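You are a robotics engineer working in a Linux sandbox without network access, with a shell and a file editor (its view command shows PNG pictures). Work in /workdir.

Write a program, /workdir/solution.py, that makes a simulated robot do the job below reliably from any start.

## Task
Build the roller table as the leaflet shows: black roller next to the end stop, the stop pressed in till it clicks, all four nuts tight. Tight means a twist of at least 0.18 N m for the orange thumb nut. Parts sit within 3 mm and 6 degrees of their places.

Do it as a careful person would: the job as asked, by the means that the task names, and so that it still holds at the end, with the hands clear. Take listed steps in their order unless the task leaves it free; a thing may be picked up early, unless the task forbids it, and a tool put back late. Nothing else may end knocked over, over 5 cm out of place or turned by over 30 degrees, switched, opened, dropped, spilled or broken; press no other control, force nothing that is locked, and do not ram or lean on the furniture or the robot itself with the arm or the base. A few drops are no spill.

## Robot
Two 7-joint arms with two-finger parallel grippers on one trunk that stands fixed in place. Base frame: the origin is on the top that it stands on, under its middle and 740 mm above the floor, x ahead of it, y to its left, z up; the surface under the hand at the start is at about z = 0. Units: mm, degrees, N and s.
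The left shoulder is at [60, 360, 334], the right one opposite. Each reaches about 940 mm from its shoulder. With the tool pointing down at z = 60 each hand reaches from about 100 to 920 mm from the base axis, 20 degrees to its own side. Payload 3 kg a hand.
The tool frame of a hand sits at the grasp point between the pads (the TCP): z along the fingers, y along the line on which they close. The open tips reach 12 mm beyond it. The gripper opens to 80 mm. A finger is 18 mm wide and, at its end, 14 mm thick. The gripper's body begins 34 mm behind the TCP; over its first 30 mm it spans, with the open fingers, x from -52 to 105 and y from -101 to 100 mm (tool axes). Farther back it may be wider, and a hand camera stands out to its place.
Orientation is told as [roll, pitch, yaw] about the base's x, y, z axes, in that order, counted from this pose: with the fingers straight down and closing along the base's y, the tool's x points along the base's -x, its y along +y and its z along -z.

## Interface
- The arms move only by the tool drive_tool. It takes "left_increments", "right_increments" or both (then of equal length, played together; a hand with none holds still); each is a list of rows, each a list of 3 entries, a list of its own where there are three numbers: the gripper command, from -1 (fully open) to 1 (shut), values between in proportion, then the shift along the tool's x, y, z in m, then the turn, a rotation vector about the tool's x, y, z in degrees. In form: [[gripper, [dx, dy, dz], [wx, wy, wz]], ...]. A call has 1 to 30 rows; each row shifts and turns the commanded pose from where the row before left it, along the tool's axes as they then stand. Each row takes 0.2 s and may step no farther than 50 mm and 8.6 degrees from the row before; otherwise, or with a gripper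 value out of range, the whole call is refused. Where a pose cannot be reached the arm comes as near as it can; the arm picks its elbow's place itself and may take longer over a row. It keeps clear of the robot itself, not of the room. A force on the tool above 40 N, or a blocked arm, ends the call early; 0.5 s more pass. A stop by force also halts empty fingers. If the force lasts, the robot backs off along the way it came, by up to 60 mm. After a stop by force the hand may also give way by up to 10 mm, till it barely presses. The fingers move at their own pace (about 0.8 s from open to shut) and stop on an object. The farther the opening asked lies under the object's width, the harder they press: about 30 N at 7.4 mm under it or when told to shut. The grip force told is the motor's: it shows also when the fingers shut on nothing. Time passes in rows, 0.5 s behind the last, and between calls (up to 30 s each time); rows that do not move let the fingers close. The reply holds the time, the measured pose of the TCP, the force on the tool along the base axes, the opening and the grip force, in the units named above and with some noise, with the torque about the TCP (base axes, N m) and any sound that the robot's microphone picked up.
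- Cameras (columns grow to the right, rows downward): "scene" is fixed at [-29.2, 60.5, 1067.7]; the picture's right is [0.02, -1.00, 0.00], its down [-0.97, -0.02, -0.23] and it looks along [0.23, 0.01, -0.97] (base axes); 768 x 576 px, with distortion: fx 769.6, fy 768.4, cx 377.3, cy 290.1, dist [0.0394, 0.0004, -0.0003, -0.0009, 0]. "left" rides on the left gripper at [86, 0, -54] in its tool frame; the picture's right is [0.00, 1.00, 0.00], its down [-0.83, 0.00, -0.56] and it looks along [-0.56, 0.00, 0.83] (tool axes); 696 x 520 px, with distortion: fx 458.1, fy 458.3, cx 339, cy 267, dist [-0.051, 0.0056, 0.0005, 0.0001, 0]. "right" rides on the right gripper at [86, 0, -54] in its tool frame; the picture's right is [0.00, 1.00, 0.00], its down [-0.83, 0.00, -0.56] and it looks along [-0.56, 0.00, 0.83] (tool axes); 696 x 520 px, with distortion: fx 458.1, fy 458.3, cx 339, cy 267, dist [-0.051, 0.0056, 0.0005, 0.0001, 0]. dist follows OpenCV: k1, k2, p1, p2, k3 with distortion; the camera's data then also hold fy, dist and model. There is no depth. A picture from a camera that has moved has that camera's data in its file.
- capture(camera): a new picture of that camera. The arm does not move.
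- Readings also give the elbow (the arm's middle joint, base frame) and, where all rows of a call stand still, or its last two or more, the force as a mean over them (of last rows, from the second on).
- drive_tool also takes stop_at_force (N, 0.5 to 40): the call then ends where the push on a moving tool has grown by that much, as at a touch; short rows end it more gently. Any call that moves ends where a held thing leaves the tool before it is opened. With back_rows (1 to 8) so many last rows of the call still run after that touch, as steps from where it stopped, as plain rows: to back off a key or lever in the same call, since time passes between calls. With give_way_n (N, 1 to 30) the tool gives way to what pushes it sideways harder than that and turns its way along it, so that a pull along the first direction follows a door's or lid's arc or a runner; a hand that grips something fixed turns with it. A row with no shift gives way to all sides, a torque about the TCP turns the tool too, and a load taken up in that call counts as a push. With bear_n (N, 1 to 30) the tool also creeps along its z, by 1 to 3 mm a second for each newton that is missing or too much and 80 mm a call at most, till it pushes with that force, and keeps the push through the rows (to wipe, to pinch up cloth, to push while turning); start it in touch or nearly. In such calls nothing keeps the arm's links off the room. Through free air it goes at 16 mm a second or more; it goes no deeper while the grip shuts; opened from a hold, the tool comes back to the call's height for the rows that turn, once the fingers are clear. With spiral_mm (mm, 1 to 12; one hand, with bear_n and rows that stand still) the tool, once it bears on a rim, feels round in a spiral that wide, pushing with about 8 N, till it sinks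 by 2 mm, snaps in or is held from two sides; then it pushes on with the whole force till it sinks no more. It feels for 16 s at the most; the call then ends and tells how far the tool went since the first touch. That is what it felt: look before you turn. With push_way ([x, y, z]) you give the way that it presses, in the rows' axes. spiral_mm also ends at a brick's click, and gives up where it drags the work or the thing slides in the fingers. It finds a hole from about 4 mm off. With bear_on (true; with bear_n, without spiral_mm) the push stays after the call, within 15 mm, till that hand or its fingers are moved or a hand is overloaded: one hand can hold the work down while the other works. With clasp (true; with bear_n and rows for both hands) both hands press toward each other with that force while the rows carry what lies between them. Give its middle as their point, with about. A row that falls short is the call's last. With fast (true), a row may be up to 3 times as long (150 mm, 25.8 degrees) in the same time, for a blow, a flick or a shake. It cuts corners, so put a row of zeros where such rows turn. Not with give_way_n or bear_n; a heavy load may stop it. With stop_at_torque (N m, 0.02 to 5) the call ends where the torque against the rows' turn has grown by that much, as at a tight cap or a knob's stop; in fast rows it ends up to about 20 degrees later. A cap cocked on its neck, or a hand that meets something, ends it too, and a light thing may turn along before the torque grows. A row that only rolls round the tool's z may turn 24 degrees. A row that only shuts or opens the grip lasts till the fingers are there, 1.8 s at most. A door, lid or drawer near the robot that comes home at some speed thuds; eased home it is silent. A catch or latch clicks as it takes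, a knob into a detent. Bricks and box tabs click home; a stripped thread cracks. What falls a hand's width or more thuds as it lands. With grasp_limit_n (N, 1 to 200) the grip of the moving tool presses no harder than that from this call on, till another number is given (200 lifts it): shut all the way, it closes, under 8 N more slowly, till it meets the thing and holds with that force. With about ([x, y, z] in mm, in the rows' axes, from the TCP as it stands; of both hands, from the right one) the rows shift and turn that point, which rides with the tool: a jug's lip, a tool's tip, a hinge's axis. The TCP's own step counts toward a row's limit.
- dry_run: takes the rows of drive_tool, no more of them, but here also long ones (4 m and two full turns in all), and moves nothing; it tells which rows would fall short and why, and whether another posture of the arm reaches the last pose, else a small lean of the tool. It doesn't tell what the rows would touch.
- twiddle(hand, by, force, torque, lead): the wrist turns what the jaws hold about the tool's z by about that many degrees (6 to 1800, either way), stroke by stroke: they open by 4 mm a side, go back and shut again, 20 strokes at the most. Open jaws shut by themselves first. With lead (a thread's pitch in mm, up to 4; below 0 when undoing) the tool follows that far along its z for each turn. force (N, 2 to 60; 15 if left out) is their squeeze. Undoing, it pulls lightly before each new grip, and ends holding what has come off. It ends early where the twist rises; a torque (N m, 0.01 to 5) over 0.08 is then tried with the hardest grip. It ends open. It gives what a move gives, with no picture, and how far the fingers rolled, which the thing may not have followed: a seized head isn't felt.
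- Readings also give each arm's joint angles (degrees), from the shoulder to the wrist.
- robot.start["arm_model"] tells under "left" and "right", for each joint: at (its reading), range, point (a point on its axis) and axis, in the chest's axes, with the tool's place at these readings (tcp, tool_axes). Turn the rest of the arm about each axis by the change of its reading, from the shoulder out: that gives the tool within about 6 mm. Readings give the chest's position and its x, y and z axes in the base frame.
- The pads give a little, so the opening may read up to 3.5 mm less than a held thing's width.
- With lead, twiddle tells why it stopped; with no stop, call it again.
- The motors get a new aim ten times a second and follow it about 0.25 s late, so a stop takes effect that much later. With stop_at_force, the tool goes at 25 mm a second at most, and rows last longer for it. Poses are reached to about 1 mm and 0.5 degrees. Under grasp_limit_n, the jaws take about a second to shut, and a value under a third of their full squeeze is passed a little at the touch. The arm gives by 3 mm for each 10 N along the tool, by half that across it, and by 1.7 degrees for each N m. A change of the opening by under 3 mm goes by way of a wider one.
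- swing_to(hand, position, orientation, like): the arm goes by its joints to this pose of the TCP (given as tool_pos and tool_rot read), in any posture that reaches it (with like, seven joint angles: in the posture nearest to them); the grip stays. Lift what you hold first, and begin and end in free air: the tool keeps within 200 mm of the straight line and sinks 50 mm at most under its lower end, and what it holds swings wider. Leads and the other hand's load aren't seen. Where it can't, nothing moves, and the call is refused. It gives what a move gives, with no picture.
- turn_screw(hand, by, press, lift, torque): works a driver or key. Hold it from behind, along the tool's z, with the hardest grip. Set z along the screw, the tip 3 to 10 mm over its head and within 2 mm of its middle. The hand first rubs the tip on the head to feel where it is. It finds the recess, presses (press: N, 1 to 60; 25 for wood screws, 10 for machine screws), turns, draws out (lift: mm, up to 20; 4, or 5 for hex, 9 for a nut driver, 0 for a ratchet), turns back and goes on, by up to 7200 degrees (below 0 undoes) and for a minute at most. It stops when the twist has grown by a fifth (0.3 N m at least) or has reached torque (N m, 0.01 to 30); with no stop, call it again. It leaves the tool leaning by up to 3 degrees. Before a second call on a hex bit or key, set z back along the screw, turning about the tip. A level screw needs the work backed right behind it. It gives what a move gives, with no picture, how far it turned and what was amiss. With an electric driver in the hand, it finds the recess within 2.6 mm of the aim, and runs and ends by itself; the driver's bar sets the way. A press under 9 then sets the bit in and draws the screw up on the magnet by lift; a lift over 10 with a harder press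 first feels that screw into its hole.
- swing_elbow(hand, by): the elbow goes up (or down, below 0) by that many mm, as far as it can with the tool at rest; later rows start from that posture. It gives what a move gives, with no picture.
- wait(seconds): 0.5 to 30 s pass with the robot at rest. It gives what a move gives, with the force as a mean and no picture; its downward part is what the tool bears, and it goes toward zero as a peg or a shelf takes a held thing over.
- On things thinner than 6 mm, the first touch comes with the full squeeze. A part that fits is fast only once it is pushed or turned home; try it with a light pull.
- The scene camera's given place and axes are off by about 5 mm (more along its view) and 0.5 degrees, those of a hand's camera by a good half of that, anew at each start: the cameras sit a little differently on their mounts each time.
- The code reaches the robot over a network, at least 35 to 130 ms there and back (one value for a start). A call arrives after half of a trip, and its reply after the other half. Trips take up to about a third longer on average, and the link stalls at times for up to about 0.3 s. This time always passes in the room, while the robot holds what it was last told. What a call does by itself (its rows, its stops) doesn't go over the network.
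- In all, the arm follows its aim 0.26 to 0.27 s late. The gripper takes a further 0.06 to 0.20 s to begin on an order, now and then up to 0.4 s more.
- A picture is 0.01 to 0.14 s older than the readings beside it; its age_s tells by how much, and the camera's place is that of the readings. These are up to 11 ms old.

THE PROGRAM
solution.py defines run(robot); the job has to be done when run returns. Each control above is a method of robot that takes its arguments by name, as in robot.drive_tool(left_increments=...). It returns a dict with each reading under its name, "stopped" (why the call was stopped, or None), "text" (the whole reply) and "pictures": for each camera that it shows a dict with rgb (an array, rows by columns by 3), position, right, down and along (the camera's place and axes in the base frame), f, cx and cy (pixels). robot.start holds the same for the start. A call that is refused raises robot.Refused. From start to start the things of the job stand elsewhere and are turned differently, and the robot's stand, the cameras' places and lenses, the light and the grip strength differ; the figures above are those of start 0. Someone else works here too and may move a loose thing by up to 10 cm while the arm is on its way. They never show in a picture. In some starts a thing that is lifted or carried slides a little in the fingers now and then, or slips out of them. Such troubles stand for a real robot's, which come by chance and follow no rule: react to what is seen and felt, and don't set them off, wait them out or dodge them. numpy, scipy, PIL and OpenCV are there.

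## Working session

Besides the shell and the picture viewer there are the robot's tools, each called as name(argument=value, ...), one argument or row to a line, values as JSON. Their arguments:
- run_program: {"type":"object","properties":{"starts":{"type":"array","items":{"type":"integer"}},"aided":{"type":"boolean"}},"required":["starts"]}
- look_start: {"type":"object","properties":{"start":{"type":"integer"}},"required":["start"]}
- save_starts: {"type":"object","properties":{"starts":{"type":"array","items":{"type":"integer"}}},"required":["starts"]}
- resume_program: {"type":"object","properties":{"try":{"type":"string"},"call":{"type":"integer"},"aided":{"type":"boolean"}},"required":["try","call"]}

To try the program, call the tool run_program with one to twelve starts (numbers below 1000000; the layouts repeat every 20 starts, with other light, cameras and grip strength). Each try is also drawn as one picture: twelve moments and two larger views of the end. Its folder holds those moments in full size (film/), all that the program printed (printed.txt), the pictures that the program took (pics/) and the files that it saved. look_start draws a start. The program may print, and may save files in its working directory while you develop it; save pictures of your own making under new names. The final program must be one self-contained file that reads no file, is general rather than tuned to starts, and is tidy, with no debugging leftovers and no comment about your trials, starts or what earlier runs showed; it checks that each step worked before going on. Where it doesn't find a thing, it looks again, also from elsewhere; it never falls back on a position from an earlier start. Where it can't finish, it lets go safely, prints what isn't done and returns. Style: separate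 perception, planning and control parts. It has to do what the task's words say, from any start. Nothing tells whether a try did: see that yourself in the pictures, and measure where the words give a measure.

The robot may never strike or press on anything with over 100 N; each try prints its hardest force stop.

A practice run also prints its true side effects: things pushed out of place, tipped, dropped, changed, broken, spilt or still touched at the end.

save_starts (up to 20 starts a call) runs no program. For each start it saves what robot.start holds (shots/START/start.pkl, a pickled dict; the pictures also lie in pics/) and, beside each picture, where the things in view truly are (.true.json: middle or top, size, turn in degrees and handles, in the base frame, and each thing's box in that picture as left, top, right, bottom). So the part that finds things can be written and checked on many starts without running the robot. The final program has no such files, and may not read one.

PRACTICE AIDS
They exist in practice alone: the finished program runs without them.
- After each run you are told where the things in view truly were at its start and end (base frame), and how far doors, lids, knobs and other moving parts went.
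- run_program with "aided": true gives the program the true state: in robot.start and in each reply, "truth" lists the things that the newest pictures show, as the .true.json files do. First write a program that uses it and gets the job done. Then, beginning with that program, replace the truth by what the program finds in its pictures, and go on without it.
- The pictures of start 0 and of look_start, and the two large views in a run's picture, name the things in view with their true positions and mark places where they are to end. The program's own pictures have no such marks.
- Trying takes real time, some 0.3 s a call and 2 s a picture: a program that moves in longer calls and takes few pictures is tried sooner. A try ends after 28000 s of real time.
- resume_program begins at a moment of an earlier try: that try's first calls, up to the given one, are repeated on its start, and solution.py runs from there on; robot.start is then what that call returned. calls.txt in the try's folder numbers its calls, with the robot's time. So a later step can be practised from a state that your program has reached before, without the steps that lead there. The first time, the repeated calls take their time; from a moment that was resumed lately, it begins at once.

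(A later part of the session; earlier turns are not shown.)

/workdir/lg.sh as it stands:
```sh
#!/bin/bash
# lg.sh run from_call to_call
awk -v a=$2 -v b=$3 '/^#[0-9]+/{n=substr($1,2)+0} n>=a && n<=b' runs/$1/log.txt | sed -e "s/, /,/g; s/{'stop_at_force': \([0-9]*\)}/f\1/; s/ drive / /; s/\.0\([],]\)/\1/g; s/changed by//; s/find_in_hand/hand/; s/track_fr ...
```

run_program(
  starts=[87,88,89,90,91,92,93,94,95,96,97,98],
)

```text
start 87: the program ran to its end; ended at 1073 s after 528 calls; force stops 0; side effects: none; picture: runs/040_start87/film.png
truly, at the start (base frame, mm): roller table frame middle [265.0, 136.0, 36.0], turned -98.0 degrees; silver roller middle [246.0, 541.0, 21.0], turned -89.0 degrees; silver roller middle [247.0, 477.0, 21.0], turned -89.0 degrees; silver roller middle [248.0, 413.0, 21.0], turned -89.0 degrees; silver roller middle [249.0, 349.0, 21.0], turned -89.0 degrees; silver roller middle [230.0, -76.0, 21.0], turned -90.0 degrees; black brake roller middle [230.0, -136.0, 21.0], turned -90.0 degrees; purple guide rail middle [314.0, 446.0, 14.0], turned -89.0 degrees; purple guide rail middle [329.0, -176.0, 14.0], turned -90.0 degrees; orange thumb nut middle [205.0, -231.0, 16.0], turned -90.0 degrees; orange thumb nut middle [205.0, -286.0, 16.0], turned -90.0 degrees; orange thumb nut middle [261.0, -231.0, 16.0], turned -90.0 degrees; orange thumb nut middle [261.0, -286.0, 16.0], turned -90.0 degrees; pink end stop middle [233.0, -182.0, 33.0], turned -90.0 degrees; leaflet middle [533.0, 97.0, 133.0], turned -93.0 degrees; right parts board of the roller table middle [263.0, -176.0, 8.0], turned -90.0 degrees
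truly, at the end (base frame, mm): roller table frame middle [263.0, 135.0, 36.0], turned -98.0 degrees; silver roller middle [278.0, 248.0, 41.0], turned -98.0 degrees; silver roller middle [273.0, 208.0, 41.0], turned -98.0 degrees; silver roller middle [266.0, 168.0, 41.0], turned -98.0 degrees; silver roller middle [262.0, 129.0, 41.0], turned -98.0 degrees; silver roller middle [256.0, 89.0, 41.0], turned -98.0 degrees; black brake roller middle [251.0, 50.0, 41.0], turned -98.0 degrees; purple guide rail middle [308.0, 143.0, 56.0], turned -98.0 degrees; purple guide rail middle [221.0, 155.0, 56.0], turned -98.0 degrees; orange thumb nut middle [319.0, 222.0, 69.0], turned -116.0 degrees; orange thumb nut middle [210.0, 75.0, 69.0], turned -111.0 degrees; orange thumb nut middle [297.0, 63.0, 69.0], turned -117.0 degrees; orange thumb nut middle [232.0, 234.0, 69.0], turned -117.0 degrees; pink end stop middle [245.0, 8.0, 55.0], turned -97.0 degrees; left parts board of the roller table middle [247.0, 446.0, 8.0], turned -89.0 degrees; green cloth middle [458.0, -706.0, 15.0]
The roller table is built.

start 88: the program ran to its end; ended at 1105 s after 519 calls; force stops 0; side effects: none; picture: runs/040_start88/film.png
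truly, at the start (base frame, mm): roller table frame middle [296.0, 133.0, 36.0], turned -104.0 degrees; silver roller middle [252.0, 547.0, 21.0], turned -86.0 degrees; silver roller middle [256.0, 484.0, 21.0], turned -86.0 degrees; silver roller middle [260.0, 420.0, 21.0], turned -86.0 degrees; silver roller middle [264.0, 356.0, 21.0], turned -86.0 degrees; silver roller middle [230.0, -76.0, 21.0], turned -90.0 degrees; black brake roller middle [230.0, -136.0, 21.0], turned -90.0 degrees; purple guide rail middle [324.0, 456.0, 14.0], turned -86.0 degrees; purple guide rail middle [329.0, -176.0, 14.0], turned -90.0 degrees; orange thumb nut middle [205.0, -231.0, 16.0], turned -90.0 degrees; orange thumb nut middle [205.0, -286.0, 16.0], turned -90.0 degrees; orange thumb nut middle [261.0, -231.0, 16.0], turned -90.0 degrees; orange thumb nut middle [261.0, -286.0, 16.0], turned -90.0 degrees; pink end stop middle [233.0, -182.0, 33.0], turned -90.0 degrees; leaflet middle [517.0, 216.0, 133.0], turned -88.0 degrees; right parts board of the roller table middle [263.0, -176.0, 8.0], turned -90.0 degrees
truly, at the end (base frame, mm): roller table frame middle [294.0, 126.0, 36.0], turned -103.0 degrees; silver roller middle [320.0, 237.0, 41.0], turned -103.0 degrees; silver roller middle [311.0, 198.0, 41.0], turned -103.0 degrees; silver roller middle [302.0, 159.0, 41.0], turned -103.0 degrees; silver roller middle [293.0, 120.0, 41.0], turned -102.0 degrees; silver roller middle [284.0, 81.0, 41.0], turned -103.0 degrees; black brake roller middle [276.0, 42.0, 41.0], turned -103.0 degrees; purple guide rail middle [255.0, 149.0, 56.0], turned 77.0 degrees; purple guide rail middle [341.0, 130.0, 56.0], turned -103.0 degrees; orange thumb nut middle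 [358.0, 208.0, 69.0], turned -159.0 degrees; orange thumb nut middle [272.0, 227.0, 69.0], turned -117.0 degrees; orange thumb nut middle [323.0, 52.0, 69.0], turned -125.0 degrees; orange thumb nut middle [237.0, 71.0, 69.0], turned -135.0 degrees; pink end stop middle [267.0, 1.0, 55.0], turned -103.0 degrees; left parts board of the roller table middle [258.0, 451.0, 8.0], turned -87.0 degrees; green cloth middle [458.0, -706.0, 15.0]
The roller table is built.

start 89: the program ran to its end; ended at 1058 s after 529 calls; force stops 0; side effects: none; picture: runs/040_start89/film.png
truly, at the start (base frame, mm): roller table frame middle [272.0, 133.0, 36.0], turned -79.0 degrees; silver roller middle [300.0, 553.0, 21.0], turned -93.0 degrees; silver roller middle [297.0, 489.0, 21.0], turned -93.0 degrees; silver roller middle [294.0, 425.0, 21.0], turned -93.0 degrees; silver roller middle [291.0, 361.0, 21.0], turned -93.0 degrees; silver roller middle [230.0, -76.0, 21.0], turned -90.0 degrees; black brake roller middle [230.0, -136.0, 21.0], turned -90.0 degrees; purple guide rail middle [361.0, 454.0, 14.0], turned -93.0 degrees; purple guide rail middle [329.0, -176.0, 14.0], turned -90.0 degrees; orange thumb nut middle [205.0, -231.0, 16.0], turned -90.0 degrees; orange thumb nut middle [205.0, -286.0, 16.0], turned -90.0 degrees; orange thumb nut middle [261.0, -231.0, 16.0], turned -90.0 degrees; orange thumb nut middle [261.0, -286.0, 16.0], turned -90.0 degrees; pink end stop middle [233.0, -182.0, 33.0], turned -90.0 degrees; leaflet middle [508.0, 17.0, 133.0], turned -98.0 degrees; right parts board of the roller table middle [263.0, -176.0, 8.0], turned -90.0 degrees
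truly, at the end (base frame, mm): roller table frame middle [270.0, 131.0, 36.0], turned -79.0 degrees; silver roller middle [249.0, 243.0, 41.0], turned -79.0 degrees; silver roller middle [257.0, 204.0, 41.0], turned -79.0 degrees; silver roller middle [265.0, 164.0, 41.0], turned -79.0 degrees; silver roller middle [272.0, 125.0, 41.0], turned -79.0 degrees; silver roller middle [279.0, 86.0, 41.0], turned -79.0 degrees; black brake roller middle [287.0, 46.0, 41.0], turned -79.0 degrees; purple guide rail middle [311.0, 153.0, 56.0], turned -79.0 degrees; purple guide rail middle [225.0, 137.0, 56.0], turned -79.0 degrees; orange thumb nut middle [296.0, 231.0, 69.0], turned -49.0 degrees; orange thumb nut middle [209.0, 215.0, 69.0], turned -8.0 degrees; orange thumb nut middle [326.0, 74.0, 69.0], turned -48.0 degrees; orange thumb nut middle [240.0, 58.0, 69.0], turned -39.0 degrees; pink end stop middle [294.0, 5.0, 55.0], turned -79.0 degrees; left parts board of the roller table middle [295.0, 457.0, 8.0], turned -93.0 degrees; green cloth middle [458.0, -706.0, 15.0]
rail: the rail is no longer where it was
The roller table is built.

start 90: the program ran to its end; ended at 1039 s after 532 calls; force stops 0; side effects: none; picture: runs/040_start90/film.png
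truly, at the start (base frame, mm): roller table frame middle [258.0, 140.0, 36.0], turned -93.0 degrees; silver roller middle [273.0, 545.0, 21.0], turned -96.0 degrees; silver roller middle [266.0, 482.0, 21.0], turned -96.0 degrees; silver roller middle [259.0, 418.0, 21.0], turned -96.0 degrees; silver roller middle [252.0, 355.0, 21.0], turned -96.0 degrees; silver roller middle [230.0, -76.0, 21.0], turned -90.0 degrees; black brake roller middle [230.0, -136.0, 21.0], turned -90.0 degrees; purple guide rail middle [328.0, 443.0, 14.0], turned -96.0 degrees; purple guide rail middle [329.0, -176.0, 14.0], turned -90.0 degrees; orange thumb nut middle [205.0, -231.0, 16.0], turned -90.0 degrees; orange thumb nut middle [205.0, -286.0, 16.0], turned -90.0 degrees; orange thumb nut middle [261.0, -231.0, 16.0], turned -90.0 degrees; orange thumb nut middle [261.0, -286.0, 16.0], turned -90.0 degrees; pink end stop middle [233.0, -182.0, 33.0], turned -90.0 degrees; leaflet middle [514.0, 212.0, 133.0], turned -86.0 degrees; right parts board of the roller table middle [263.0, -176.0, 8.0], turned -90.0 degrees
truly, at the end (base frame, mm): roller table frame middle [257.0, 136.0, 36.0], turned -94.0 degrees; silver roller middle [265.0, 250.0, 41.0], turned -94.0 degrees; silver roller middle [262.0, 210.0, 41.0], turned -94.0 degrees; silver roller middle [258.0, 170.0, 41.0], turned -94.0 degrees; silver roller middle [256.0, 131.0, 41.0], turned -94.0 degrees; silver roller middle [254.0, 91.0, 41.0], turned -93.0 degrees; black brake roller middle [251.0, 51.0, 41.0], turned -93.0 degrees; purple guide rail middle [302.0, 147.0, 56.0], turned -94.0 degrees; purple guide rail middle [213.0, 154.0, 56.0], turned -93.0 degrees; orange thumb nut middle [307.0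, 228.0, 69.0], turned -128.0 degrees; orange thumb nut middle [209.0, 73.0, 69.0], turned -124.0 degrees; orange thumb nut middle [297.0, 68.0, 69.0], turned -114.0 degrees; orange thumb nut middle [219.0, 233.0, 69.0], turned -125.0 degrees; pink end stop middle [249.0, 9.0, 55.0], turned -94.0 degrees; left parts board of the roller table middle [263.0, 450.0, 8.0], turned -96.0 degrees; green cloth middle [458.0, -706.0, 15.0]
truly, parts that move: second window handle turns from 0 (shut) to 90 (open) degrees: 0 at the start, 0 to 0 on the way, 0 at the end
The roller table is built.

start 91: the program ran to its end; ended at 1043 s after 506 calls; force stops 0; side effects: none; picture: runs/040_start91/film.png
truly, at the start (base frame, mm): roller table frame middle [302.0, 131.0, 36.0], turned -98.0 degrees; silver roller middle [261.0, 555.0, 21.0], turned -85.0 degrees; silver roller middle [267.0, 491.0, 21.0], turned -85.0 degrees; silver roller middle [273.0, 428.0, 21.0], turned -85.0 degrees; silver roller middle [279.0, 364.0, 21.0], turned -85.0 degrees; silver roller middle [230.0, -76.0, 21.0], turned -90.0 degrees; black brake roller middle [230.0, -136.0, 21.0], turned -90.0 degrees; purple guide rail middle [336.0, 465.0, 14.0], turned -85.0 degrees; purple guide rail middle [329.0, -176.0, 14.0], turned -90.0 degrees; orange thumb nut middle [205.0, -231.0, 16.0], turned -90.0 degrees; orange thumb nut middle [205.0, -286.0, 16.0], turned -90.0 degrees; orange thumb nut middle [261.0, -231.0, 16.0], turned -90.0 degrees; orange thumb nut middle [261.0, -286.0, 16.0], turned -90.0 degrees; pink end stop middle [233.0, -182.0, 33.0], turned -90.0 degrees; leaflet middle [543.0, 141.0, 133.0], turned -93.0 degrees; right parts board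 of the roller table middle [263.0, -176.0, 8.0], turned -90.0 degrees
truly, at the end (base frame, mm): roller table frame middle [303.0, 126.0, 36.0], turned -98.0 degrees; silver roller middle [320.0, 239.0, 41.0], turned -98.0 degrees; silver roller middle [315.0, 199.0, 41.0], turned -98.0 degrees; silver roller middle [309.0, 160.0, 41.0], turned -98.0 degrees; silver roller middle [302.0, 120.0, 41.0], turned -98.0 degrees; silver roller middle [297.0, 81.0, 41.0], turned -98.0 degrees; black brake roller middle [291.0, 41.0, 41.0], turned -98.0 degrees; purple guide rail middle [262.0, 146.0, 56.0], turned -98.0 degrees; purple guide rail middle [349.0, 134.0, 56.0], turned -98.0 degrees; orange thumb nut middle [360.0, 213.0, 69.0], turned -120.0 degrees; orange thumb nut middle [273.0, 225.0, 69.0], turned -121.0 degrees; orange thumb nut middle [337.0, 54.0, 69.0], turned -104.0 degrees; orange thumb nut middle [250.0, 67.0, 69.0], turned -118.0 degrees; pink end stop middle [285.0, -1.0, 55.0], turned -98.0 degrees; left parts board of the roller table middle [270.0, 457.0, 8.0], turned -85.0 degrees; green cloth middle [458.0, -706.0, 15.0]
The roller table is built.

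start 92: the program ran to its end; ended at 1084 s after 511 calls; force stops 0; side effects: none; picture: runs/040_start92/film.png
truly, at the start (base frame, mm): roller table frame middle [280.0, 127.0, 36.0], turned -85.0 degrees; silver roller middle [235.0, 542.0, 21.0], turned -76.0 degrees; silver roller middle [251.0, 480.0, 21.0], turned -76.0 degrees; silver roller middle [266.0, 417.0, 21.0], turned -76.0 degrees; silver roller middle [281.0, 355.0, 21.0], turned -76.0 degrees; silver roller middle [230.0, -76.0, 21.0], turned -90.0 degrees; black brake roller middle [230.0, -136.0, 21.0], turned -90.0 degrees; purple guide rail middle [322.0, 464.0, 14.0], turned -76.0 degrees; purple guide rail middle [329.0, -176.0, 14.0], turned -90.0 degrees; orange thumb nut middle [205.0, -231.0, 16.0], turned -90.0 degrees; orange thumb nut middle [205.0, -286.0, 16.0], turned -90.0 degrees; orange thumb nut middle [261.0, -231.0, 16.0], turned -90.0 degrees; orange thumb nut middle [261.0, -286.0, 16.0], turned -90.0 degrees; pink end stop middle [233.0, -182.0, 33.0], turned -90.0 degrees; leaflet middle [504.0, 232.0, 133.0], turned -93.0 degrees; left parts board of the roller table middle [258.0, 448.0, 8.0], turned -76.0 degrees
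truly, at the end (base frame, mm): roller table frame middle [281.0, 125.0, 36.0], turned -85.0 degrees; silver roller middle [271.0, 239.0, 41.0], turned -85.0 degrees; silver roller middle [274.0, 199.0, 41.0], turned -85.0 degrees; silver roller middle [278.0, 159.0, 41.0], turned -85.0 degrees; silver roller middle [281.0, 119.0, 41.0], turned -85.0 degrees; silver roller middle [285.0, 80.0, 41.0], turned -85.0 degrees; black brake roller middle [289.0, 40.0, 41.0], turned -85.0 degrees; purple guide rail middle [236.0, 135.0, 56.0], turned -85.0 degrees; purple guide rail middle [323.0, 143.0, 56.0], turned -85.0 degrees; orange thumb nut middle [316.0, 223.0, 69.0], turned -123.0 degrees; orange thumb nut middle [229.0, 215.0, 69.0], turned -102.0 degrees; orange thumb nut middle [331.0, 64.0, 69.0], turned -105.0 degrees; orange thumb nut middle [243.0, 56.0, 69.0], turned -118.0 degrees; pink end stop middle [292.0, -2.0, 55.0], turned -85.0 degrees; left parts board of the roller table middle [258.0, 448.0, 8.0], turned -76.0 degrees; green cloth middle [458.0, -706.0, 15.0]
The roller table is built.

start 93: the program ran to its end; ended at 1018 s after 480 calls; force stops 0; side effects: none; picture: runs/040_start93/film.png
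truly, at the start (base frame, mm): roller table frame middle [296.0, 140.0, 36.0], turned -87.0 degrees; silver roller middle [263.0, 476.0, 21.0], turned -90.0 degrees; silver roller middle [263.0, 412.0, 21.0], turned -90.0 degrees; silver roller middle [263.0, 348.0, 21.0], turned -90.0 degrees; silver roller middle [230.0, -76.0, 21.0], turned -90.0 degrees; black brake roller middle [230.0, -136.0, 21.0], turned -90.0 degrees; purple guide rail middle [329.0, 444.0, 14.0], turned -90.0 degrees; purple guide rail middle [329.0, -176.0, 14.0], turned -90.0 degrees; orange thumb nut middle [205.0, -231.0, 16.0], turned -90.0 degrees; orange thumb nut middle [205.0, -286.0, 16.0], turned -90.0 degrees; orange thumb nut middle [261.0, -231.0, 16.0], turned -90.0 degrees; orange thumb nut middle [261.0, -286.0, 16.0], turned -90.0 degrees; pink end stop middle [233.0, -182.0, 33.0], turned -90.0 degrees; leaflet middle [541.0, 139.0, 133.0], turned -91.0 degrees
truly, at the end (base frame, mm): roller table frame middle [295.0, 136.0, 36.0], turned -87.0 degrees; silver roller middle [290.0, 250.0, 41.0], turned -87.0 degrees; silver roller middle [290.0, 210.0, 41.0], turned -87.0 degrees; silver roller middle [293.0, 170.0, 41.0], turned -87.0 degrees; silver roller middle [296.0, 130.0, 41.0], turned -87.0 degrees; silver roller middle [297.0, 90.0, 41.0], turned -87.0 degrees; black brake roller middle [299.0, 50.0, 41.0], turned -87.0 degrees; purple guide rail middle [338.0, 153.0, 56.0], turned -87.0 degrees; purple guide rail middle [251.0, 148.0, 56.0], turned -87.0 degrees; orange thumb nut middle [334.0, 232.0, 69.0], turned -120.0 degrees; orange thumb nut middle [246.0, 228.0, 69.0], turned -123.0 degrees; orange thumb nut middle [342.0, 72.0, 69.0], turned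 -122.0 degrees; orange thumb nut middle [254.0, 68.0, 69.0], turned -104.0 degrees; pink end stop middle [301.0, 8.0, 55.0], turned -87.0 degrees; left parts board of the roller table middle [263.0, 444.0, 8.0], turned -90.0 degrees; green cloth middle [458.0, -706.0, 15.0]
The roller table is built.

start 94: the program ran to its end; ended at 1118 s after 518 calls; force stops 0; side effects: none; picture: runs/040_start94/film.png
truly, at the start (base frame, mm): roller table frame middle [278.0, 133.0, 36.0], turned -86.0 degrees; silver roller middle [259.0, 545.0, 21.0], turned -91.0 degrees; silver roller middle [258.0, 481.0, 21.0], turned -91.0 degrees; silver roller middle [258.0, 417.0, 21.0], turned -91.0 degrees; silver roller middle [257.0, 353.0, 21.0], turned -91.0 degrees; silver roller middle [230.0, -76.0, 21.0], turned -90.0 degrees; black brake roller middle [230.0, -136.0, 21.0], turned -90.0 degrees; purple guide rail middle [324.0, 449.0, 14.0], turned -91.0 degrees; purple guide rail middle [329.0, -176.0, 14.0], turned -90.0 degrees; orange thumb nut middle [205.0, -231.0, 16.0], turned -90.0 degrees; orange thumb nut middle [205.0, -286.0, 16.0], turned -90.0 degrees; orange thumb nut middle [261.0, -231.0, 16.0], turned -90.0 degrees; orange thumb nut middle [261.0, -286.0, 16.0], turned -90.0 degrees; pink end stop middle [233.0, -182.0, 33.0], turned -90.0 degrees; leaflet middle [514.0, 247.0, 133.0], turned -98.0 degrees; left parts board of the roller table middle [258.0, 449.0, 8.0], turned -91.0 degrees
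truly, at the end (base frame, mm): roller table frame middle [279.0, 128.0, 36.0], turned -87.0 degrees; silver roller middle [272.0, 242.0, 41.0], turned -87.0 degrees; silver roller middle [277.0, 162.0, 41.0], turned -86.0 degrees; silver roller middle [279.0, 122.0, 41.0], turned -87.0 degrees; silver roller middle [274.0, 202.0, 41.0], turned -87.0 degrees; silver roller middle [280.0, 82.0, 41.0], turned -87.0 degrees; black brake roller middle [284.0, 42.0, 41.0], turned -87.0 degrees; purple guide rail middle [322.0, 145.0, 56.0], turned -86.0 degrees; purple guide rail middle [234.0, 140.0, 56.0], turned -87.0 degrees; orange thumb nut middle [317.0, 225.0, 69.0], turned -110.0 degrees; orange thumb nut middle [229.0, 219.0, 69.0], turned -117.0 degrees; orange thumb nut middle [327.0, 65.0, 69.0], turned -120.0 degrees; orange thumb nut middle [239.0, 60.0, 69.0], turned -127.0 degrees; pink end stop middle [286.0, 0.0, 55.0], turned -86.0 degrees; left parts board of the roller table middle [258.0, 450.0, 8.0], turned -91.0 degrees; green cloth middle [458.0, -706.0, 15.0]
silver roller: the silver roller slipped out of the fingers
rail: the rail slipped out of the fingers
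The roller table is built.

start 95: the program ran to its end; ended at 1094 s after 417 calls; force stops 0; side effects: none; picture: runs/040_start95/film.png
truly, at the start (base frame, mm): roller table frame middle [256.0, 130.0, 36.0], turned -88.0 degrees; silver roller middle [290.0, 552.0, 21.0], turned -96.0 degrees; silver roller middle [283.0, 488.0, 21.0], turned -96.0 degrees; silver roller middle [276.0, 425.0, 21.0], turned -96.0 degrees; silver roller middle [269.0, 361.0, 21.0], turned -96.0 degrees; silver roller middle [230.0, -76.0, 21.0], turned -90.0 degrees; black brake roller middle [230.0, -136.0, 21.0], turned -90.0 degrees; purple guide rail middle [345.0, 449.0, 14.0], turned -96.0 degrees; purple guide rail middle [329.0, -176.0, 14.0], turned -90.0 degrees; orange thumb nut middle [205.0, -231.0, 16.0], turned -90.0 degrees; orange thumb nut middle [205.0, -286.0, 16.0], turned -90.0 degrees; orange thumb nut middle [261.0, -231.0, 16.0], turned -90.0 degrees; orange thumb nut middle [261.0, -286.0, 16.0], turned -90.0 degrees; pink end stop middle [233.0, -182.0, 33.0], turned -90.0 degrees; leaflet middle [551.0, 137.0, 133.0], turned -101.0 degrees; right parts board of the roller table middle [263.0, -176.0, 8.0], turned -90.0 degrees
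truly, at the end (base frame, mm): roller table frame middle [255.0, 127.0, 36.0], turned -88.0 degrees; silver roller middle [252.0, 241.0, 41.0], turned -88.0 degrees; silver roller middle [254.0, 201.0, 41.0], turned -88.0 degrees; silver roller middle [255.0, 161.0, 41.0], turned -88.0 degrees; silver roller middle [256.0, 121.0, 41.0], turned -88.0 degrees; silver roller middle [257.0, 81.0, 41.0], turned -88.0 degrees; black brake roller middle [258.0, 41.0, 41.0], turned -88.0 degrees; purple guide rail middle [299.0, 143.0, 56.0], turned -88.0 degrees; purple guide rail middle [324.0, -174.0, 17.0], turned -90.0 degrees; orange thumb nut middle [205.0, -231.0, 16.0], turned -90.0 degrees; orange thumb nut middle [205.0, -286.0, 16.0], turned -90.0 degrees; orange thumb nut middle [261.0, -231.0, 16.0], turned -90.0 degrees; orange thumb nut middle [261.0, -286.0, 16.0], turned -90.0 degrees; pink end stop middle [259.0, -1.0, 55.0], turned -88.0 degrees; left parts board of the roller table middle [280.0, 456.0, 8.0], turned -96.0 degrees; green cloth middle [458.0, -706.0, 15.0]
rail: the rail slipped out of the fingers
rail: no rail can be reached
rail: no rail can be reached
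rail: no rail can be reached
rail: no rail can be reached
rail: no rail can be reached
rail: the rail slipped out of the fingers
rail: no rail can be reached
Giving up: no rail can be reached
Not done: rail, nut, nut, nut, nut

start 96: the program ran to its end; ended at 133 s after 70 calls; force stops 0; side effects: none; picture: runs/040_start96/film.png
truly, at the start (base frame, mm): roller table frame middle [297.0, 127.0, 36.0], turned -97.0 degrees; silver roller middle [249.0, 546.0, 21.0], turned -87.0 degrees; silver roller middle [252.0, 482.0, 21.0], turned -87.0 degrees; silver roller middle [255.0, 418.0, 21.0], turned -87.0 degrees; silver roller middle [259.0, 354.0, 21.0], turned -87.0 degrees; silver roller middle [230.0, -76.0, 21.0], turned -90.0 degrees; black brake roller middle [230.0, -136.0, 21.0], turned -90.0 degrees; purple guide rail middle [320.0, 453.0, 14.0], turned -87.0 degrees; purple guide rail middle [329.0, -176.0, 14.0], turned -90.0 degrees; orange thumb nut middle [205.0, -231.0, 16.0], turned -90.0 degrees; orange thumb nut middle [205.0, -286.0, 16.0], turned -90.0 degrees; orange thumb nut middle [261.0, -231.0, 16.0], turned -90.0 degrees; orange thumb nut middle [261.0, -286.0, 16.0], turned -90.0 degrees; pink end stop middle [233.0, -182.0, 33.0], turned -90.0 degrees; leaflet middle [546.0, 113.0, 133.0], turned -96.0 degrees; right parts board of the roller table middle [263.0, -176.0, 8.0], turned -90.0 degrees
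truly, at the end (base frame, mm): roller table frame middle [297.0, 127.0, 36.0], turned -97.0 degrees; silver roller middle [249.0, 546.0, 21.0], turned -87.0 degrees; silver roller middle [252.0, 482.0, 21.0], turned -87.0 degrees; silver roller middle [255.0, 418.0, 21.0], turned -87.0 degrees; silver roller middle [259.0, 354.0, 21.0], turned -87.0 degrees; silver roller middle [230.0, -76.0, 21.0], turned -90.0 degrees; black brake roller middle [230.0, -136.0, 21.0], turned -90.0 degrees; purple guide rail middle [320.0, 453.0, 14.0], turned -87.0 degrees; purple guide rail middle [329.0, -176.0, 14.0], turned -90.0 degrees; orange thumb nut middle [205.0, -231.0, 16.0], turned -90.0 degrees; orange thumb nut middle [205.0, -286.0, 16.0], turned -90.0 degrees; orange thumb nut middle [261.0, -231.0, 16.0], turned -90.0 degrees; orange thumb nut middle [261.0, -286.0, 16.0], turned -90.0 degrees; pink end stop middle [282.0, 0.0, 55.0], turned -97.0 degrees; left parts board of the roller table middle [254.0, 450.0, 8.0], turned -87.0 degrees; green cloth middle [458.0, -706.0, 15.0]
black roller: no black roller can be reached
black roller: no black roller can be reached
black roller: no black roller can be reached
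black roller: no black roller can be reached
black roller: no black roller can be reached
black roller: no black roller can be reached
black roller: no black roller can be reached
black roller: no black roller can be reached
Giving up: no black roller can be reached
Not done: black roller, silver roller, silver roller, silver roller, silver roller, silver roller, rail, rail, nut, nut, nut, nut

start 97: the program ran to its end; ended at 1137 s after 536 calls; force stops 0; side effects: none; picture: runs/040_start97/film.png
truly, at the start (base frame, mm): roller table frame middle [273.0, 133.0, 36.0], turned -99.0 degrees; silver roller middle [276.0, 544.0, 21.0], turned -91.0 degrees; silver roller middle [276.0, 480.0, 21.0], turned -91.0 degrees; silver roller middle [275.0, 416.0, 21.0], turned -91.0 degrees; silver roller middle [274.0, 352.0, 21.0], turned -91.0 degrees; silver roller middle [230.0, -76.0, 21.0], turned -90.0 degrees; black brake roller middle [230.0, -136.0, 21.0], turned -90.0 degrees; purple guide rail middle [341.0, 447.0, 14.0], turned -91.0 degrees; purple guide rail middle [329.0, -176.0, 14.0], turned -90.0 degrees; orange thumb nut middle [205.0, -231.0, 16.0], turned -90.0 degrees; orange thumb nut middle [205.0, -286.0, 16.0], turned -90.0 degrees; orange thumb nut middle [261.0, -231.0, 16.0], turned -90.0 degrees; orange thumb nut middle [261.0, -286.0, 16.0], turned -90.0 degrees; pink end stop middle [233.0, -182.0, 33.0], turned -90.0 degrees; leaflet middle [552.0, 133.0, 133.0], turned -98.0 degrees; second window handle middle [779.0, -394.0, 607.0], turned to 0.0 degrees (shut 0.0, open 90.0)
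truly, at the end (base frame, mm): roller table frame middle [271.0, 131.0, 36.0], turned -99.0 degrees; silver roller middle [288.0, 244.0, 41.0], turned -99.0 degrees; silver roller middle [282.0, 203.0, 41.0], turned -99.0 degrees; silver roller middle [276.0, 164.0, 41.0], turned -99.0 degrees; silver roller middle [270.0, 125.0, 41.0], turned -99.0 degrees; silver roller middle [264.0, 85.0, 41.0], turned -99.0 degrees; black brake roller middle [258.0, 46.0, 41.0], turned -99.0 degrees; purple guide rail middle [316.0, 138.0, 56.0], turned -99.0 degrees; purple guide rail middle [229.0, 150.0, 56.0], turned -99.0 degrees; orange thumb nut middle [328.0, 217.0, 69.0], turned -117.0 degrees; orange thumb nut middle [217.0, 72.0, 69.0], turned -121.0 degrees; orange thumb nut middle [304.0, 59.0, 69.0], turned -123.0 degrees; orange thumb nut middle [241.0, 230.0, 69.0], turned -124.0 degrees; pink end stop middle [251.0, 4.0, 55.0], turned -99.0 degrees; left parts board of the roller table middle [275.0, 450.0, 8.0], turned -91.0 degrees; green cloth middle [458.0, -706.0, 15.0]
truly, parts that move: second window handle turns from 0 (shut) to 90 (open) degrees: 0 at the start, 0 to 0 on the way, 0 at the end
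silver roller: the right hand was stopped on its way
rail: the rail is no longer where it was
The roller table is built.

start 98: the program ran to its end; ended at 1100 s after 523 calls; force stops 0; side effects: none; picture: runs/040_start98/film.png
truly, at the start (base frame, mm): roller table frame middle [275.0, 140.0, 36.0], turned -91.0 degrees; silver roller middle [273.0, 555.0, 21.0], turned -87.0 degrees; silver roller middle [276.0, 492.0, 21.0], turned -87.0 degrees; silver roller middle [280.0, 428.0, 21.0], turned -87.0 degrees; silver roller middle [284.0, 364.0, 21.0], turned -87.0 degrees; silver roller middle [237.0, -76.0, 21.0], turned -91.0 degrees; black brake roller middle [236.0, -136.0, 21.0], turned -91.0 degrees; purple guide rail middle [344.0, 463.0, 14.0], turned -87.0 degrees; purple guide rail middle [334.0, -177.0, 14.0], turned -91.0 degrees; orange thumb nut middle [210.0, -230.0, 16.0], turned -91.0 degrees; orange thumb nut middle [209.0, -285.0, 16.0], turned -91.0 degrees; orange thumb nut middle [265.0, -231.0, 16.0], turned -91.0 degrees; orange thumb nut middle [265.0, -286.0, 16.0], turned -91.0 degrees; pink end stop middle [238.0, -182.0, 33.0], turned -91.0 degrees; leaflet middle [551.0, 85.0, 133.0], turned -103.0 degrees; right parts board of the roller table middle [268.0, -176.0, 8.0], turned -91.0 degrees
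truly, at the end (base frame, mm): roller table frame middle [275.0, 138.0, 36.0], turned -91.0 degrees; silver roller middle [278.0, 252.0, 41.0], turned -91.0 degrees; silver roller middle [277.0, 211.0, 41.0], turned -91.0 degrees; silver roller middle [275.0, 172.0, 41.0], turned -91.0 degrees; silver roller middle [274.0, 132.0, 41.0], turned -91.0 degrees; silver roller middle [274.0, 92.0, 41.0], turned -91.0 degrees; black brake roller middle [273.0, 52.0, 41.0], turned -91.0 degrees; purple guide rail middle [318.0, 150.0, 56.0], turned -91.0 degrees; purple guide rail middle [232.0, 153.0, 56.0], turned -91.0 degrees; orange thumb nut middle [321.0, 231.0, 69.0], turned -128.0 degrees; orange thumb nut middle [229.0, 73.0, 69.0], turned -123.0 degrees; orange thumb nut middle [317.0, 71.0, 69.0], turned -117.0 degrees; orange thumb nut middle [233.0, 233.0, 69.0], turned -121.0 degrees; pink end stop middle [272.0, 10.0, 55.0], turned -91.0 degrees; left parts board of the roller table middle [278.0, 459.0, 8.0], turned -87.0 degrees; green cloth middle [458.0, -706.0, 15.0]
The roller table is built.
```

```bash
cd /workdir; ./lg.sh 040_start96 38 70 220 | cut -c1-330
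```

```text
#38 look
   fit refit end stop [2.48,-0.29,-0,0,0,-1.45] 1.0 42
#39 88.8 r14 f6 [231.3,-182.6,55] [0,29.9,0] F [-0.6,-0.1,-0.1] T 0.01 gap 36.5 q [16,165,12]  
#40 89.8 r2 f6 [232.6,-181.1,52.7] [0,29.9,0] F [-0.2,-1,0.8] T -0.02 gap 36.5 q [16,165,12]  
#41 91.0 r1  [232.7,-181.1,52.7] [0,29.9,0] F [-0.2,1.2,0.1] T 0.01 gap 11.6 q [16,165,12]  
#42 92.6 r5  [232.2,-182.2,73.4] [-0.1,29.9,0] F [0.1,-0.7,0.2] T 0.03 gap 11.6 q [16,166,13]  
== insert
#43 95.0 r9  [281.1,0.7,96.5] [0.2,29.7,-6.6] F [-0.4,0.2,-0.7] T -0.02 gap 11.6 q [22,140,35]  
#44 look
   fit hand end stop [1.18,-0.12,0,-0,-0,0.17] 0.77 46
   fit frame [-0.3,0.16,0,0,-0,-0.04] 0.88 144
#45 96.7 r3  [282.6,-0,94.5] [0,30.2,-7.2] F [0.3,-0.3,-0.3] T 0.0 gap 11.6 q [22,140,35]  
#46 97.6 r2  [282.3,0.1,92] [0,30.2,-7.2] F [1,-0.1,0.4] T 0.03 gap 11.5 q [21,140,35]  
#47 100.1 r23 f5 [282.4,1.4,86.1] [0,30.2,-7.2] F [-0.1,-0.2,0.5] T -0.01 gap 11.5 q [21,140,34] row 9: touch 
   height 11.4
#48 105.8 r5 {'bear_n': 4,'spiral_mm': 3.5} [281.8,0.9,74.9] [-0.6,30.1,-7.3] F [-1.2,-1.6,-0.6] T 0.04 gap 11.6 q [21,139,35] row 5: it sank and bears again,or is held from two sides ['the right tool went since the firs
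   height 0.2
#49 107.3 r5 {'bear_n': 6} [281.8,0.9,74.8] [-0.6,30.1,-7.3] F [-3.5,-3.7,6.2] T 0.03 gap 11.6 q [21,139,35]  
#50 108.7 r1  [281.8,0.9,74.8] [-0.6,30.1,-7.3] F [-0.6,-0.2,-0.7] T -0.05 gap 22.4 q [21,139,35]  
#51 110.9 r8  [296.2,0.3,110.6] [-0.6,30.1,-7.3] F [0.3,-0.6,-0.1] T 0.01 gap 22.4 q [21,138,36]  
#52 111.8 r2  [296.4,-0.7,112.6] [-0.6,30.1,-7.3] F [0.3,-0.1,0.4] T -0.05 gap 22.4 q [21,138,36]  
#53 look
   fit frame [0.27,-0.05,0,-0,-0,0.02] 0.9 213
   fit shows end stop [-0.2,0.03,-0,-0,-0,0] 0.97 60
== build_in black
   plan None 0
== relay
black: no black roller can be reached
== recover
#54 115.2 r10  [348.1,-22.6,340.6] [-0.3,34.2,-0.1] F [0.5,-1.2,0.1] T -0.02 gap 79.8 q [18,119,34]  
#55 116.2 r2  [350.7,-19.5,339.5] [0.3,34.4,0.2] F [0.2,0.4,0.8] T -0.02 gap 79.8 q [18,119,34]  
#56 look
   fit frame [0.13,-0.08,0,0,0,0.04] 0.87 561
   fit refit rail [-0.26,0.61,0,0,0,-0.06] 0.89 154
   fit refit nut [-0.65,0.48,-0,-0,0,0] 0.94 96
   fit refit nut [0.77,0.1,-0,0,-0,0] 0.91 97
   fit refit nut [-0.22,0.65,-0,0,0,0] 0.89 97
   fit refit nut [1.14,0.17,-0,0,-0,0] 0.88 96
   fit refit silver [-0.54,0.12,-0,0,-0,-0.56] 0.95 154
   scene fra:299,141,0/-97 lea:450,122,0/-96 rai:319,453,14/93 sil:254,418,21/3 sil:248,546,21/3 sil:251,482,21/3 sil:257,354,21/3 rai:329,-176,14/90 nut:204,-231,18/32 nut:204,-286,18/179 nut:260,-286,18/90 nut:260,-231
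== build_in black
   plan None 0
== relay
black: no black roller can be reached
== recover
#57 118.0 r4  [351.7,-19.3,340.4] [0.3,34.4,0.2] F [0.5,0.8,0] T -0.02 gap 79.8 q [18,118,34]  
#58 look
   fit frame [0.04,0.04,0,0,-0,-0.01] 0.88 561
   fit refit rail [-0.24,-0.03,-0,-0,-0,0] 0.86 154
   fit refit nut [-0.11,0.03,-0,-0,0,0] 0.91 96
   fit refit nut [-0.03,-0.01,-0,-0,-0,0] 0.94 96
   fit refit nut [0.05,-0.2,-0,0,0,0] 0.88 97
   fit refit nut [-0.11,0.04,-0,0,-0,0] 0.86 96
   fit refit silver [0.06,-0.06,-0,0,-0,0.17] 0.94 154
   scene fra:299,141,0/-97 lea:450,122,0/-96 rai:319,453,14/93 sil:254,418,21/3 sil:248,546,21/3 sil:251,482,21/3 sil:257,354,21/3 rai:329,-176,14/90 nut:204,-231,18/32 nut:204,-286,18/179 nut:260,-286,18/90 nut:260,-231
== build_in black
   plan None 0
== relay
black: no black roller can be reached
== recover
#59 119.8 r4  [351.6,-17.9,339.3] [-0.3,34.2,-0.2] F [-0.5,0.1,-0.5] T 0.01 gap 79.8 q [18,118,35]  
#60 120.8 r2  [350,-19.8,340.2] [0.3,34.4,0.2] F [-0.6,0.2,-0.5] T 0.01 gap 79.8 q [18,119,34]  
#61 look
   fit frame [-0.08,0.1,0,0,0,0.03] 0.88 561
   fit refit rail [-0.2,-0.18,-0,0,-0,-0.02] 0.88 154
   fit refit nut [0.31,0.01,-0,-0,0,0] 0.91 96
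   fit refit nut [-0.34,-0.15,-0,0,-0,0] 0.91 97
   fit refit nut [0.17,-0.14,-0,0,0,0] 0.9 97
   fit refit nut [-0.13,-0.14,-0,0,-0,0] 0.88 96
   fit refit silver [0.05,0.06,-0,0,-0,-0.01] 0.95 154
   scene fra:299,141,0/-97 lea:450,122,0/-96 rai:319,453,14/93 sil:254,418,21/3 sil:248,546,21/3 sil:251,482,21/3 sil:257,354,21/3 rai:329,-177,14/90 nut:205,-231,18/32 nut:205,-286,18/179 nut:261,-286,18/90 nut:261,-231
== build_in black
   plan None 0
== relay
black: no black roller can be reached
== recover
#62 122.7 r4  [350,-19.8,340.2] [0.3,34.4,0.2] F [0.8,-0.3,-0.6] T -0.01 gap 79.8 q [18,119,34]  
#63 look
   fit frame [-0.04,0.03,0,0,0,-0] 0.87 561
   fit refit rail [-0.02,-0.02,-0,0,-0,-0.01] 0.88 154
   fit refit nut [0.1,0.03,-0,-0,0,0] 0.91 96
   fit refit nut [0,-0.06,-0,0,-0,0] 0.92 97
   fit refit nut [0.06,0.03,-0,0,0,0] 0.89 97
   fit refit nut [-0.02,0,-0,0,-0,0] 0.89 96
   fit refit silver [0.06,0.03,-0,0,-0,0.03] 0.96 154
   scene fra:299,141,0/-97 lea:450,122,0/-96 rai:319,453,14/93 sil:254,418,21/3 sil:248,546,21/3 sil:251,482,21/3 sil:257,354,21/3 rai:329,-177,14/90 nut:205,-231,18/32 nut:205,-286,18/179 nut:261,-286,18/90 nut:261,-231
== build_in black
   plan None 0
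== relay
black: no black roller can be reached
== recover
#64 124.6 r4  [350.2,-20.9,339.3] [0,34,0] F [-1,-0.1,0.3] T -0.02 gap 79.8 q [18,119,34]  
#65 look
   fit frame [0.13,0.36,0,0,0,-0.01] 0.87 562
   fit refit rail [-0.04,-0.39,-0,-0,-0,0.03] 0.86 154
   fit refit nut [0.2,-0.21,-0,-0,0,0] 0.92 96
   fit refit nut [-0.18,0.02,-0,0,-0,0] 0.87 97
   fit refit nut [-0.18,-0.29,-0,0,0,0] 0.86 97
   fit refit nut [-0.36,0.08,-0,0,-0,0] 0.9 96
   fit refit silver [0.5,0.1,-0,0,-0,0.02] 0.87 154
   scene fra:299,141,0/-97 lea:450,122,0/-96 rai:319,453,14/93 sil:254,418,21/3 sil:248,546,21/3 sil:251,482,21/3 sil:257,354,21/3 rai:329,-177,14/90 nut:205,-231,18/32 nut:205,-286,18/179 nut:261,-286,18/90 nut:261,-231
== build_in black
   plan None 0
== relay
black: no black roller can be reached
== recover
#66 126.5 r4  [349.5,-19.5,340.4] [0,34,0] F [0.4,-0.2,-0.3] T 0.03 gap 79.8 q [18,119,34]  
#67 look
   fit frame [-0.36,0.05,0,0,-0,-0.01] 0.88 562
   fit refit rail [0.11,-0.11,-0,-0,-0,0] 0.88 154
   fit refit nut [0.17,0.11,-0,-0,0,0] 0.93 96
   fit refit nut [-0.11,-0.07,-0,0,-0,0] 0.9 97
   fit refit nut [0.23,-0.03,-0,0,0,0] 0.86 96
   fit refit nut [-0.09,-0.17,-0,0,-0,0] 0.87 95
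   fit refit silver [0.03,0.13,-0,0,-0,-0.1] 0.94 154
   scene fra:300,141,0/-97 lea:450,122,0/-96 rai:319,453,14/93 sil:254,418,21/3 sil:248,546,21/3 sil:251,482,21/3 sil:257,354,21/3 rai:329,-177,14/90 nut:205,-231,18/32 nut:205,-286,18/179 nut:261,-286,18/90 nut:261,-231
== build_in black
   plan None 0
== relay
black: no black roller can be reached
== recover
#68 128.5 r4  [349.4,-19.5,340.4] [0,34,0] F [-0.3,-1.3,-0.2] T 0.03 gap 79.8 q [18,119,34]  
#69 look
   fit frame [0.04,-0.08,0,0,-0,0] 0.89 562
   fit refit rail [-0,0.09,-0,-0,-0,0] 0.88 154
   fit refit nut [-0.08,-0.1,-0,-0,0,0] 0.94 96
   fit refit nut [0.09,0.07,-0,0,-0,0] 0.93 97
   fit refit nut [-0.12,0.08,-0,0,0,0] 0.89 96
   fit refit nut [0.08,0.09,-0,0,-0,0] 0.89 95
   fit refit silver [-0.09,-0.05,-0,0,-0,-0.11] 0.95 154
   scene fra:299,141,0/-97 lea:450,122,0/-96 rai:319,453,14/93 sil:254,418,21/3 sil:248,546,21/3 sil:251,482,21/3 sil:257,354,21/3 rai:329,-177,14/90 nut:205,-231,18/32 nut:205,-286,18/179 nut:261,-286,18/90 nut:261,-231
== build_in black
   plan None 0
== relay
black: no black roller can be reached
Giving up: no black can be reached
#70 133.2 r18  [380.3,-541.3,339.8] [0.1,34,0.1] F [-0.3,0.4,0.1] T 0.0 gap 79.8 q [-14,128,-18]  
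Not done: black,silver roller,silver roller,silver roller,silver roller,silver roller,rail,rail,nut,nut,nut,nut
```

```bash
cd /workdir; grep -n "^rail:\|^==\|stray\|plan\|scene\|refit rail\|dry" runs/040_start95/log.txt | sed -n '/rail: the rail slipped/,$p' | cut -c1-220 | uniq -c -f1 | head -120
```

```text
      1 234:rail: the rail slipped out of the fingers
      1 235:== recover
      1 241:== inspect
      1 250:   stray rail [318.0, -168.0, 20.0] -> ([318.2, -167.2, 17.2], [-0.0, 1.0, 0.01], -91) 5
      1 251:   scene fra:255,141,0/-88 lea:457,157,0/-101 nut:205,-286,18/45 nut:205,-231,18/45 nut:261,-286,18/49 nut:261,-231,18/45 rai:318,-167,17/-91 [[-0.32, 1.42, 0.58, 0.03, 0.01, 0.14], [-0.83, 0.33, 1.9, -0.08, 0.24, -0
      1 252:== build_in rail
      1 253:   plan None 0
      1 254:== relay
      3 255:   plan None 0
      1 258:#166 dry every row is in reach
      1 259:   plan (0, 'right', 1.1, [318.0, -167.0, 17.0], [1.0, 0.0, 11.6], [0.0, 12.0, 0.0], [329.0, -176.0, 17.0], 0, (12, -2), [1.0, 12.0, 89.0]) 11
      1 262:   fit refit rail [0.0, 1.42, -0.06, -0.0, -0.0, 0.0] 1.0 68
      1 266:== put_down
      1 273:== topple
      1 277:== inspect
      1 286:   stray rail [314.0, -175.0, 14.0] -> ([318.3, -174.7, 17.0], [-0.0, 1.0, 0.03], -89) 5
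      1 287:   plan None 0
      1 288:== relay
      3 289:   plan None 0
      1 292:#188 dry every row is in reach
      1 293:   plan (0, 'right', 1.1, [318.0, -175.0, 17.0], [1.0, 0.0, 11.6], [0.0, 12.0, 0.0], [329.0, -176.0, 17.0], 0, (12, -2), [1.0, 12.0, 91.0]) 11
      1 296:   fit refit rail [0.0, 1.89, 0.52, 0.0, -0.0, 0.0] 1.0 68
      1 300:== put_down
      1 307:== topple
      1 311:== inspect
      1 320:   stray rail [314.0, -175.0, 14.0] -> None 5
      1 321:rail: no rail can be reached
      1 322:== recover
      1 330:== inspect
      1 339:   stray rail [320.0, -172.0, 20.0] -> ([321.0, -171.8, 17.7], [-0.0, 1.0, 0.02], -89) 5
      1 340:   scene fra:255,141,0/-88 lea:457,157,0/-101 nut:205,-286,18/45 nut:205,-231,18/45 nut:261,-286,18/49 nut:261,-231,18/45 rai:321,-172,18/-89 [[-0.32, 1.42, 0.58, 0.03, 0.01, 0.14], [-0.83, 0.33, 1.9, -0.08, 0.24, -0
      1 341:== build_in rail
      1 342:   plan None 0
      1 343:== relay
      3 344:   plan None 0
      1 347:#220 dry every row is in reach
      1 348:   plan (0, 'right', 1.1, [321.0, -172.0, 18.0], [1.0, 0.0, 11.6], [0.0, 12.0, 0.0], [329.0, -176.0, 17.0], 0, (12, -2), [1.0, 12.0, 91.0]) 11
      1 351:   fit refit rail [0.0, 1.27, -0.02, -0.0, 0.0, 0.0] 1.0 68
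      1 355:== put_down
      1 362:== topple
      1 366:== inspect
      1 375:   stray rail [314.0, -175.0, 14.0] -> None 5
      1 376:rail: no rail can be reached
      1 377:== recover
      1 385:== inspect
      1 394:   stray rail [321.0, -175.0, 20.0] -> ([321.8, -175.2, 17.2], [-0.0, 1.0, 0.01], -89) 5
      1 395:   scene fra:255,142,0/-88 lea:457,157,0/-101 nut:205,-286,18/45 nut:205,-231,18/45 nut:261,-286,18/49 nut:261,-231,18/45 rai:322,-175,17/-89 [[-0.32, 1.42, 0.58, 0.03, 0.01, 0.14], [-0.83, 0.33, 1.9, -0.08, 0.24, -0
      1 396:== build_in rail
      1 397:   plan None 0
      1 398:== relay
      3 399:   plan None 0
      1 402:#252 dry every row is in reach
      1 403:   plan (0, 'right', 1.1, [322.0, -175.0, 17.0], [1.0, 0.0, 11.6], [0.0, 12.0, 0.0], [329.0, -176.0, 17.0], 0, (12, -2), [1.0, 12.0, 91.0]) 11
      1 406:   fit refit rail [0.0, 1.34, -0.16, -0.0, -0.0, 0.0] 1.0 68
      1 410:== put_down
      1 417:== topple
      1 421:== inspect
      1 430:   stray rail [314.0, -175.0, 14.0] -> None 5
      1 431:rail: no rail can be reached
      1 432:== recover
      1 442:== inspect
      1 451:   stray rail [322.0, -175.0, 20.0] -> ([322.3, -175.1, 17.2], [0.0, 1.0, 0.01], -89) 5
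      1 452:   scene fra:255,142,0/-88 lea:457,157,0/-101 nut:205,-286,18/45 nut:205,-231,18/45 nut:261,-286,18/49 nut:261,-231,18/45 rai:322,-175,17/-89 [[-0.32, 1.42, 0.58, 0.03, 0.01, 0.14], [-0.83, 0.33, 1.9, -0.08, 0.24, -0
      1 453:== build_in rail
      1 454:   plan None 0
      1 455:== relay
      3 456:   plan None 0
      1 459:#286 dry every row is in reach
      1 460:   plan (0, 'right', 1.1, [322.0, -175.0, 17.0], [1.0, 0.0, 11.6], [0.0, 12.0, 0.0], [329.0, -176.0, 17.0], 0, (12, -2), [1.0, 12.0, 91.0]) 11
      1 463:   fit refit rail [0.0, 1.59, -0.04, -0.0, 0.0, 0.0] 1.0 68
      1 467:== put_down
      1 474:== topple
      1 478:== inspect
      1 487:   stray rail [314.0, -175.0, 14.0] -> None 5
      1 488:rail: no rail can be reached
      1 489:== recover
      1 497:== inspect
      1 506:   stray rail [320.0, -174.0, 20.0] -> ([320.5, -175.4, 17.0], [-0.0, 1.0, 0.02], -90) 5
      1 507:   scene fra:255,142,0/-88 lea:457,157,0/-101 nut:205,-285,18/45 nut:205,-231,18/45 nut:261,-285,18/49 nut:261,-230,18/45 rai:320,-175,17/-90 [[-0.32, 1.42, 0.58, 0.03, 0.01, 0.14], [-0.83, 0.33, 1.9, -0.08, 0.24, -0
      1 508:== build_in rail
      1 509:   plan None 0
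      1 510:== relay
      3 511:   plan None 0
      1 514:#318 dry every row is in reach
      1 515:   plan (0, 'right', 1.1, [320.0, -175.0, 17.0], [1.0, 0.0, 11.6], [0.0, 12.0, 0.0], [329.0, -176.0, 17.0], 0, (12, -2), [1.0, 12.0, 90.0]) 11
      1 518:   fit refit rail [0.0, 1.65, 0.4, 0.0, -0.0, 0.0] 1.0 68
      1 522:== put_down
      1 529:== topple
      1 533:== inspect
      1 542:   stray rail [314.0, -175.0, 14.0] -> ([320.1, -173.3, 20.0], [0.03, 1.0, 0.01], -89) 5
      1 543:   plan None 0
      1 544:== relay
      3 545:   plan None 0
      1 548:#340 dry every row is in reach
      1 549:   plan (0, 'right', 1.1, [320.0, -173.0, 20.0], [1.0, 0.0, 11.6], [0.0, 12.0, 0.0], [329.0, -176.0, 17.0], 0, (12, -2), [1.0, 13.0, 91.0]) 11
      1 552:   fit refit rail [-0.0, -0.57, -0.31, -0.0, 0.0, -0.0] 0.96 68
      1 556:== put_down
      1 563:== topple
      1 567:== inspect
      1 576:   stray rail [314.0, -176.0, 14.0] -> None 5
      1 577:rail: no rail can be reached
      1 578:== recover
      1 586:== inspect
      1 597:   stray rail [323.0, -179.0, 20.0] -> ([323.6, -179.6, 17.7], [0.0, 1.0, 0.01], -90) 5
      1 598:   scene fra:255,142,0/-88 lea:457,157,0/-101 nut:205,-286,18/45 nut:205,-231,18/45 nut:261,-285,18/49 nut:261,-231,18/45 rai:324,-180,18/-90 [[-0.32, 1.42, 0.58, 0.03, 0.01, 0.14], [-0.83, 0.33, 1.9, -0.08, 0.24, -0
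      1 599:== build_in rail
      1 600:   plan None 0
      1 601:== relay
      3 602:   plan None 0
      1 605:#374 dry every row is in reach
      1 606:   plan (0, 'right', 1.0, [324.0, -180.0, 18.0], [1.0, 0.0, 11.6], [0.0, 12.0, 0.0], [329.0, -176.0, 17.0], 0, (12, -2), [0.0, 12.0, 90.0]) 11
      1 609:   fit refit rail [0.0, 1.11, -0.06, -0.0, 0.0, -0.0] 1.0 68
      1 613:== put_down
      1 615:rail: the rail slipped out of the fingers
      1 616:== recover
      1 626:== inspect
      1 635:   stray rail [329.0, -174.0, 20.0] -> ([329.3, -174.3, 19.1], [-0.01, 1.0, 0.01], -91) 5
      1 636:   scene fra:255,142,0/-88 lea:457,157,0/-101 nut:205,-286,18/45 nut:205,-231,18/45 nut:261,-286,18/49 nut:261,-231,18/45 rai:329,-174,19/-91 [[-0.32, 1.42, 0.58, 0.03, 0.01, 0.14], [-0.83, 0.33, 1.9, -0.08, 0.24, -0
      1 637:== build_in rail
      1 638:   plan None 0
```

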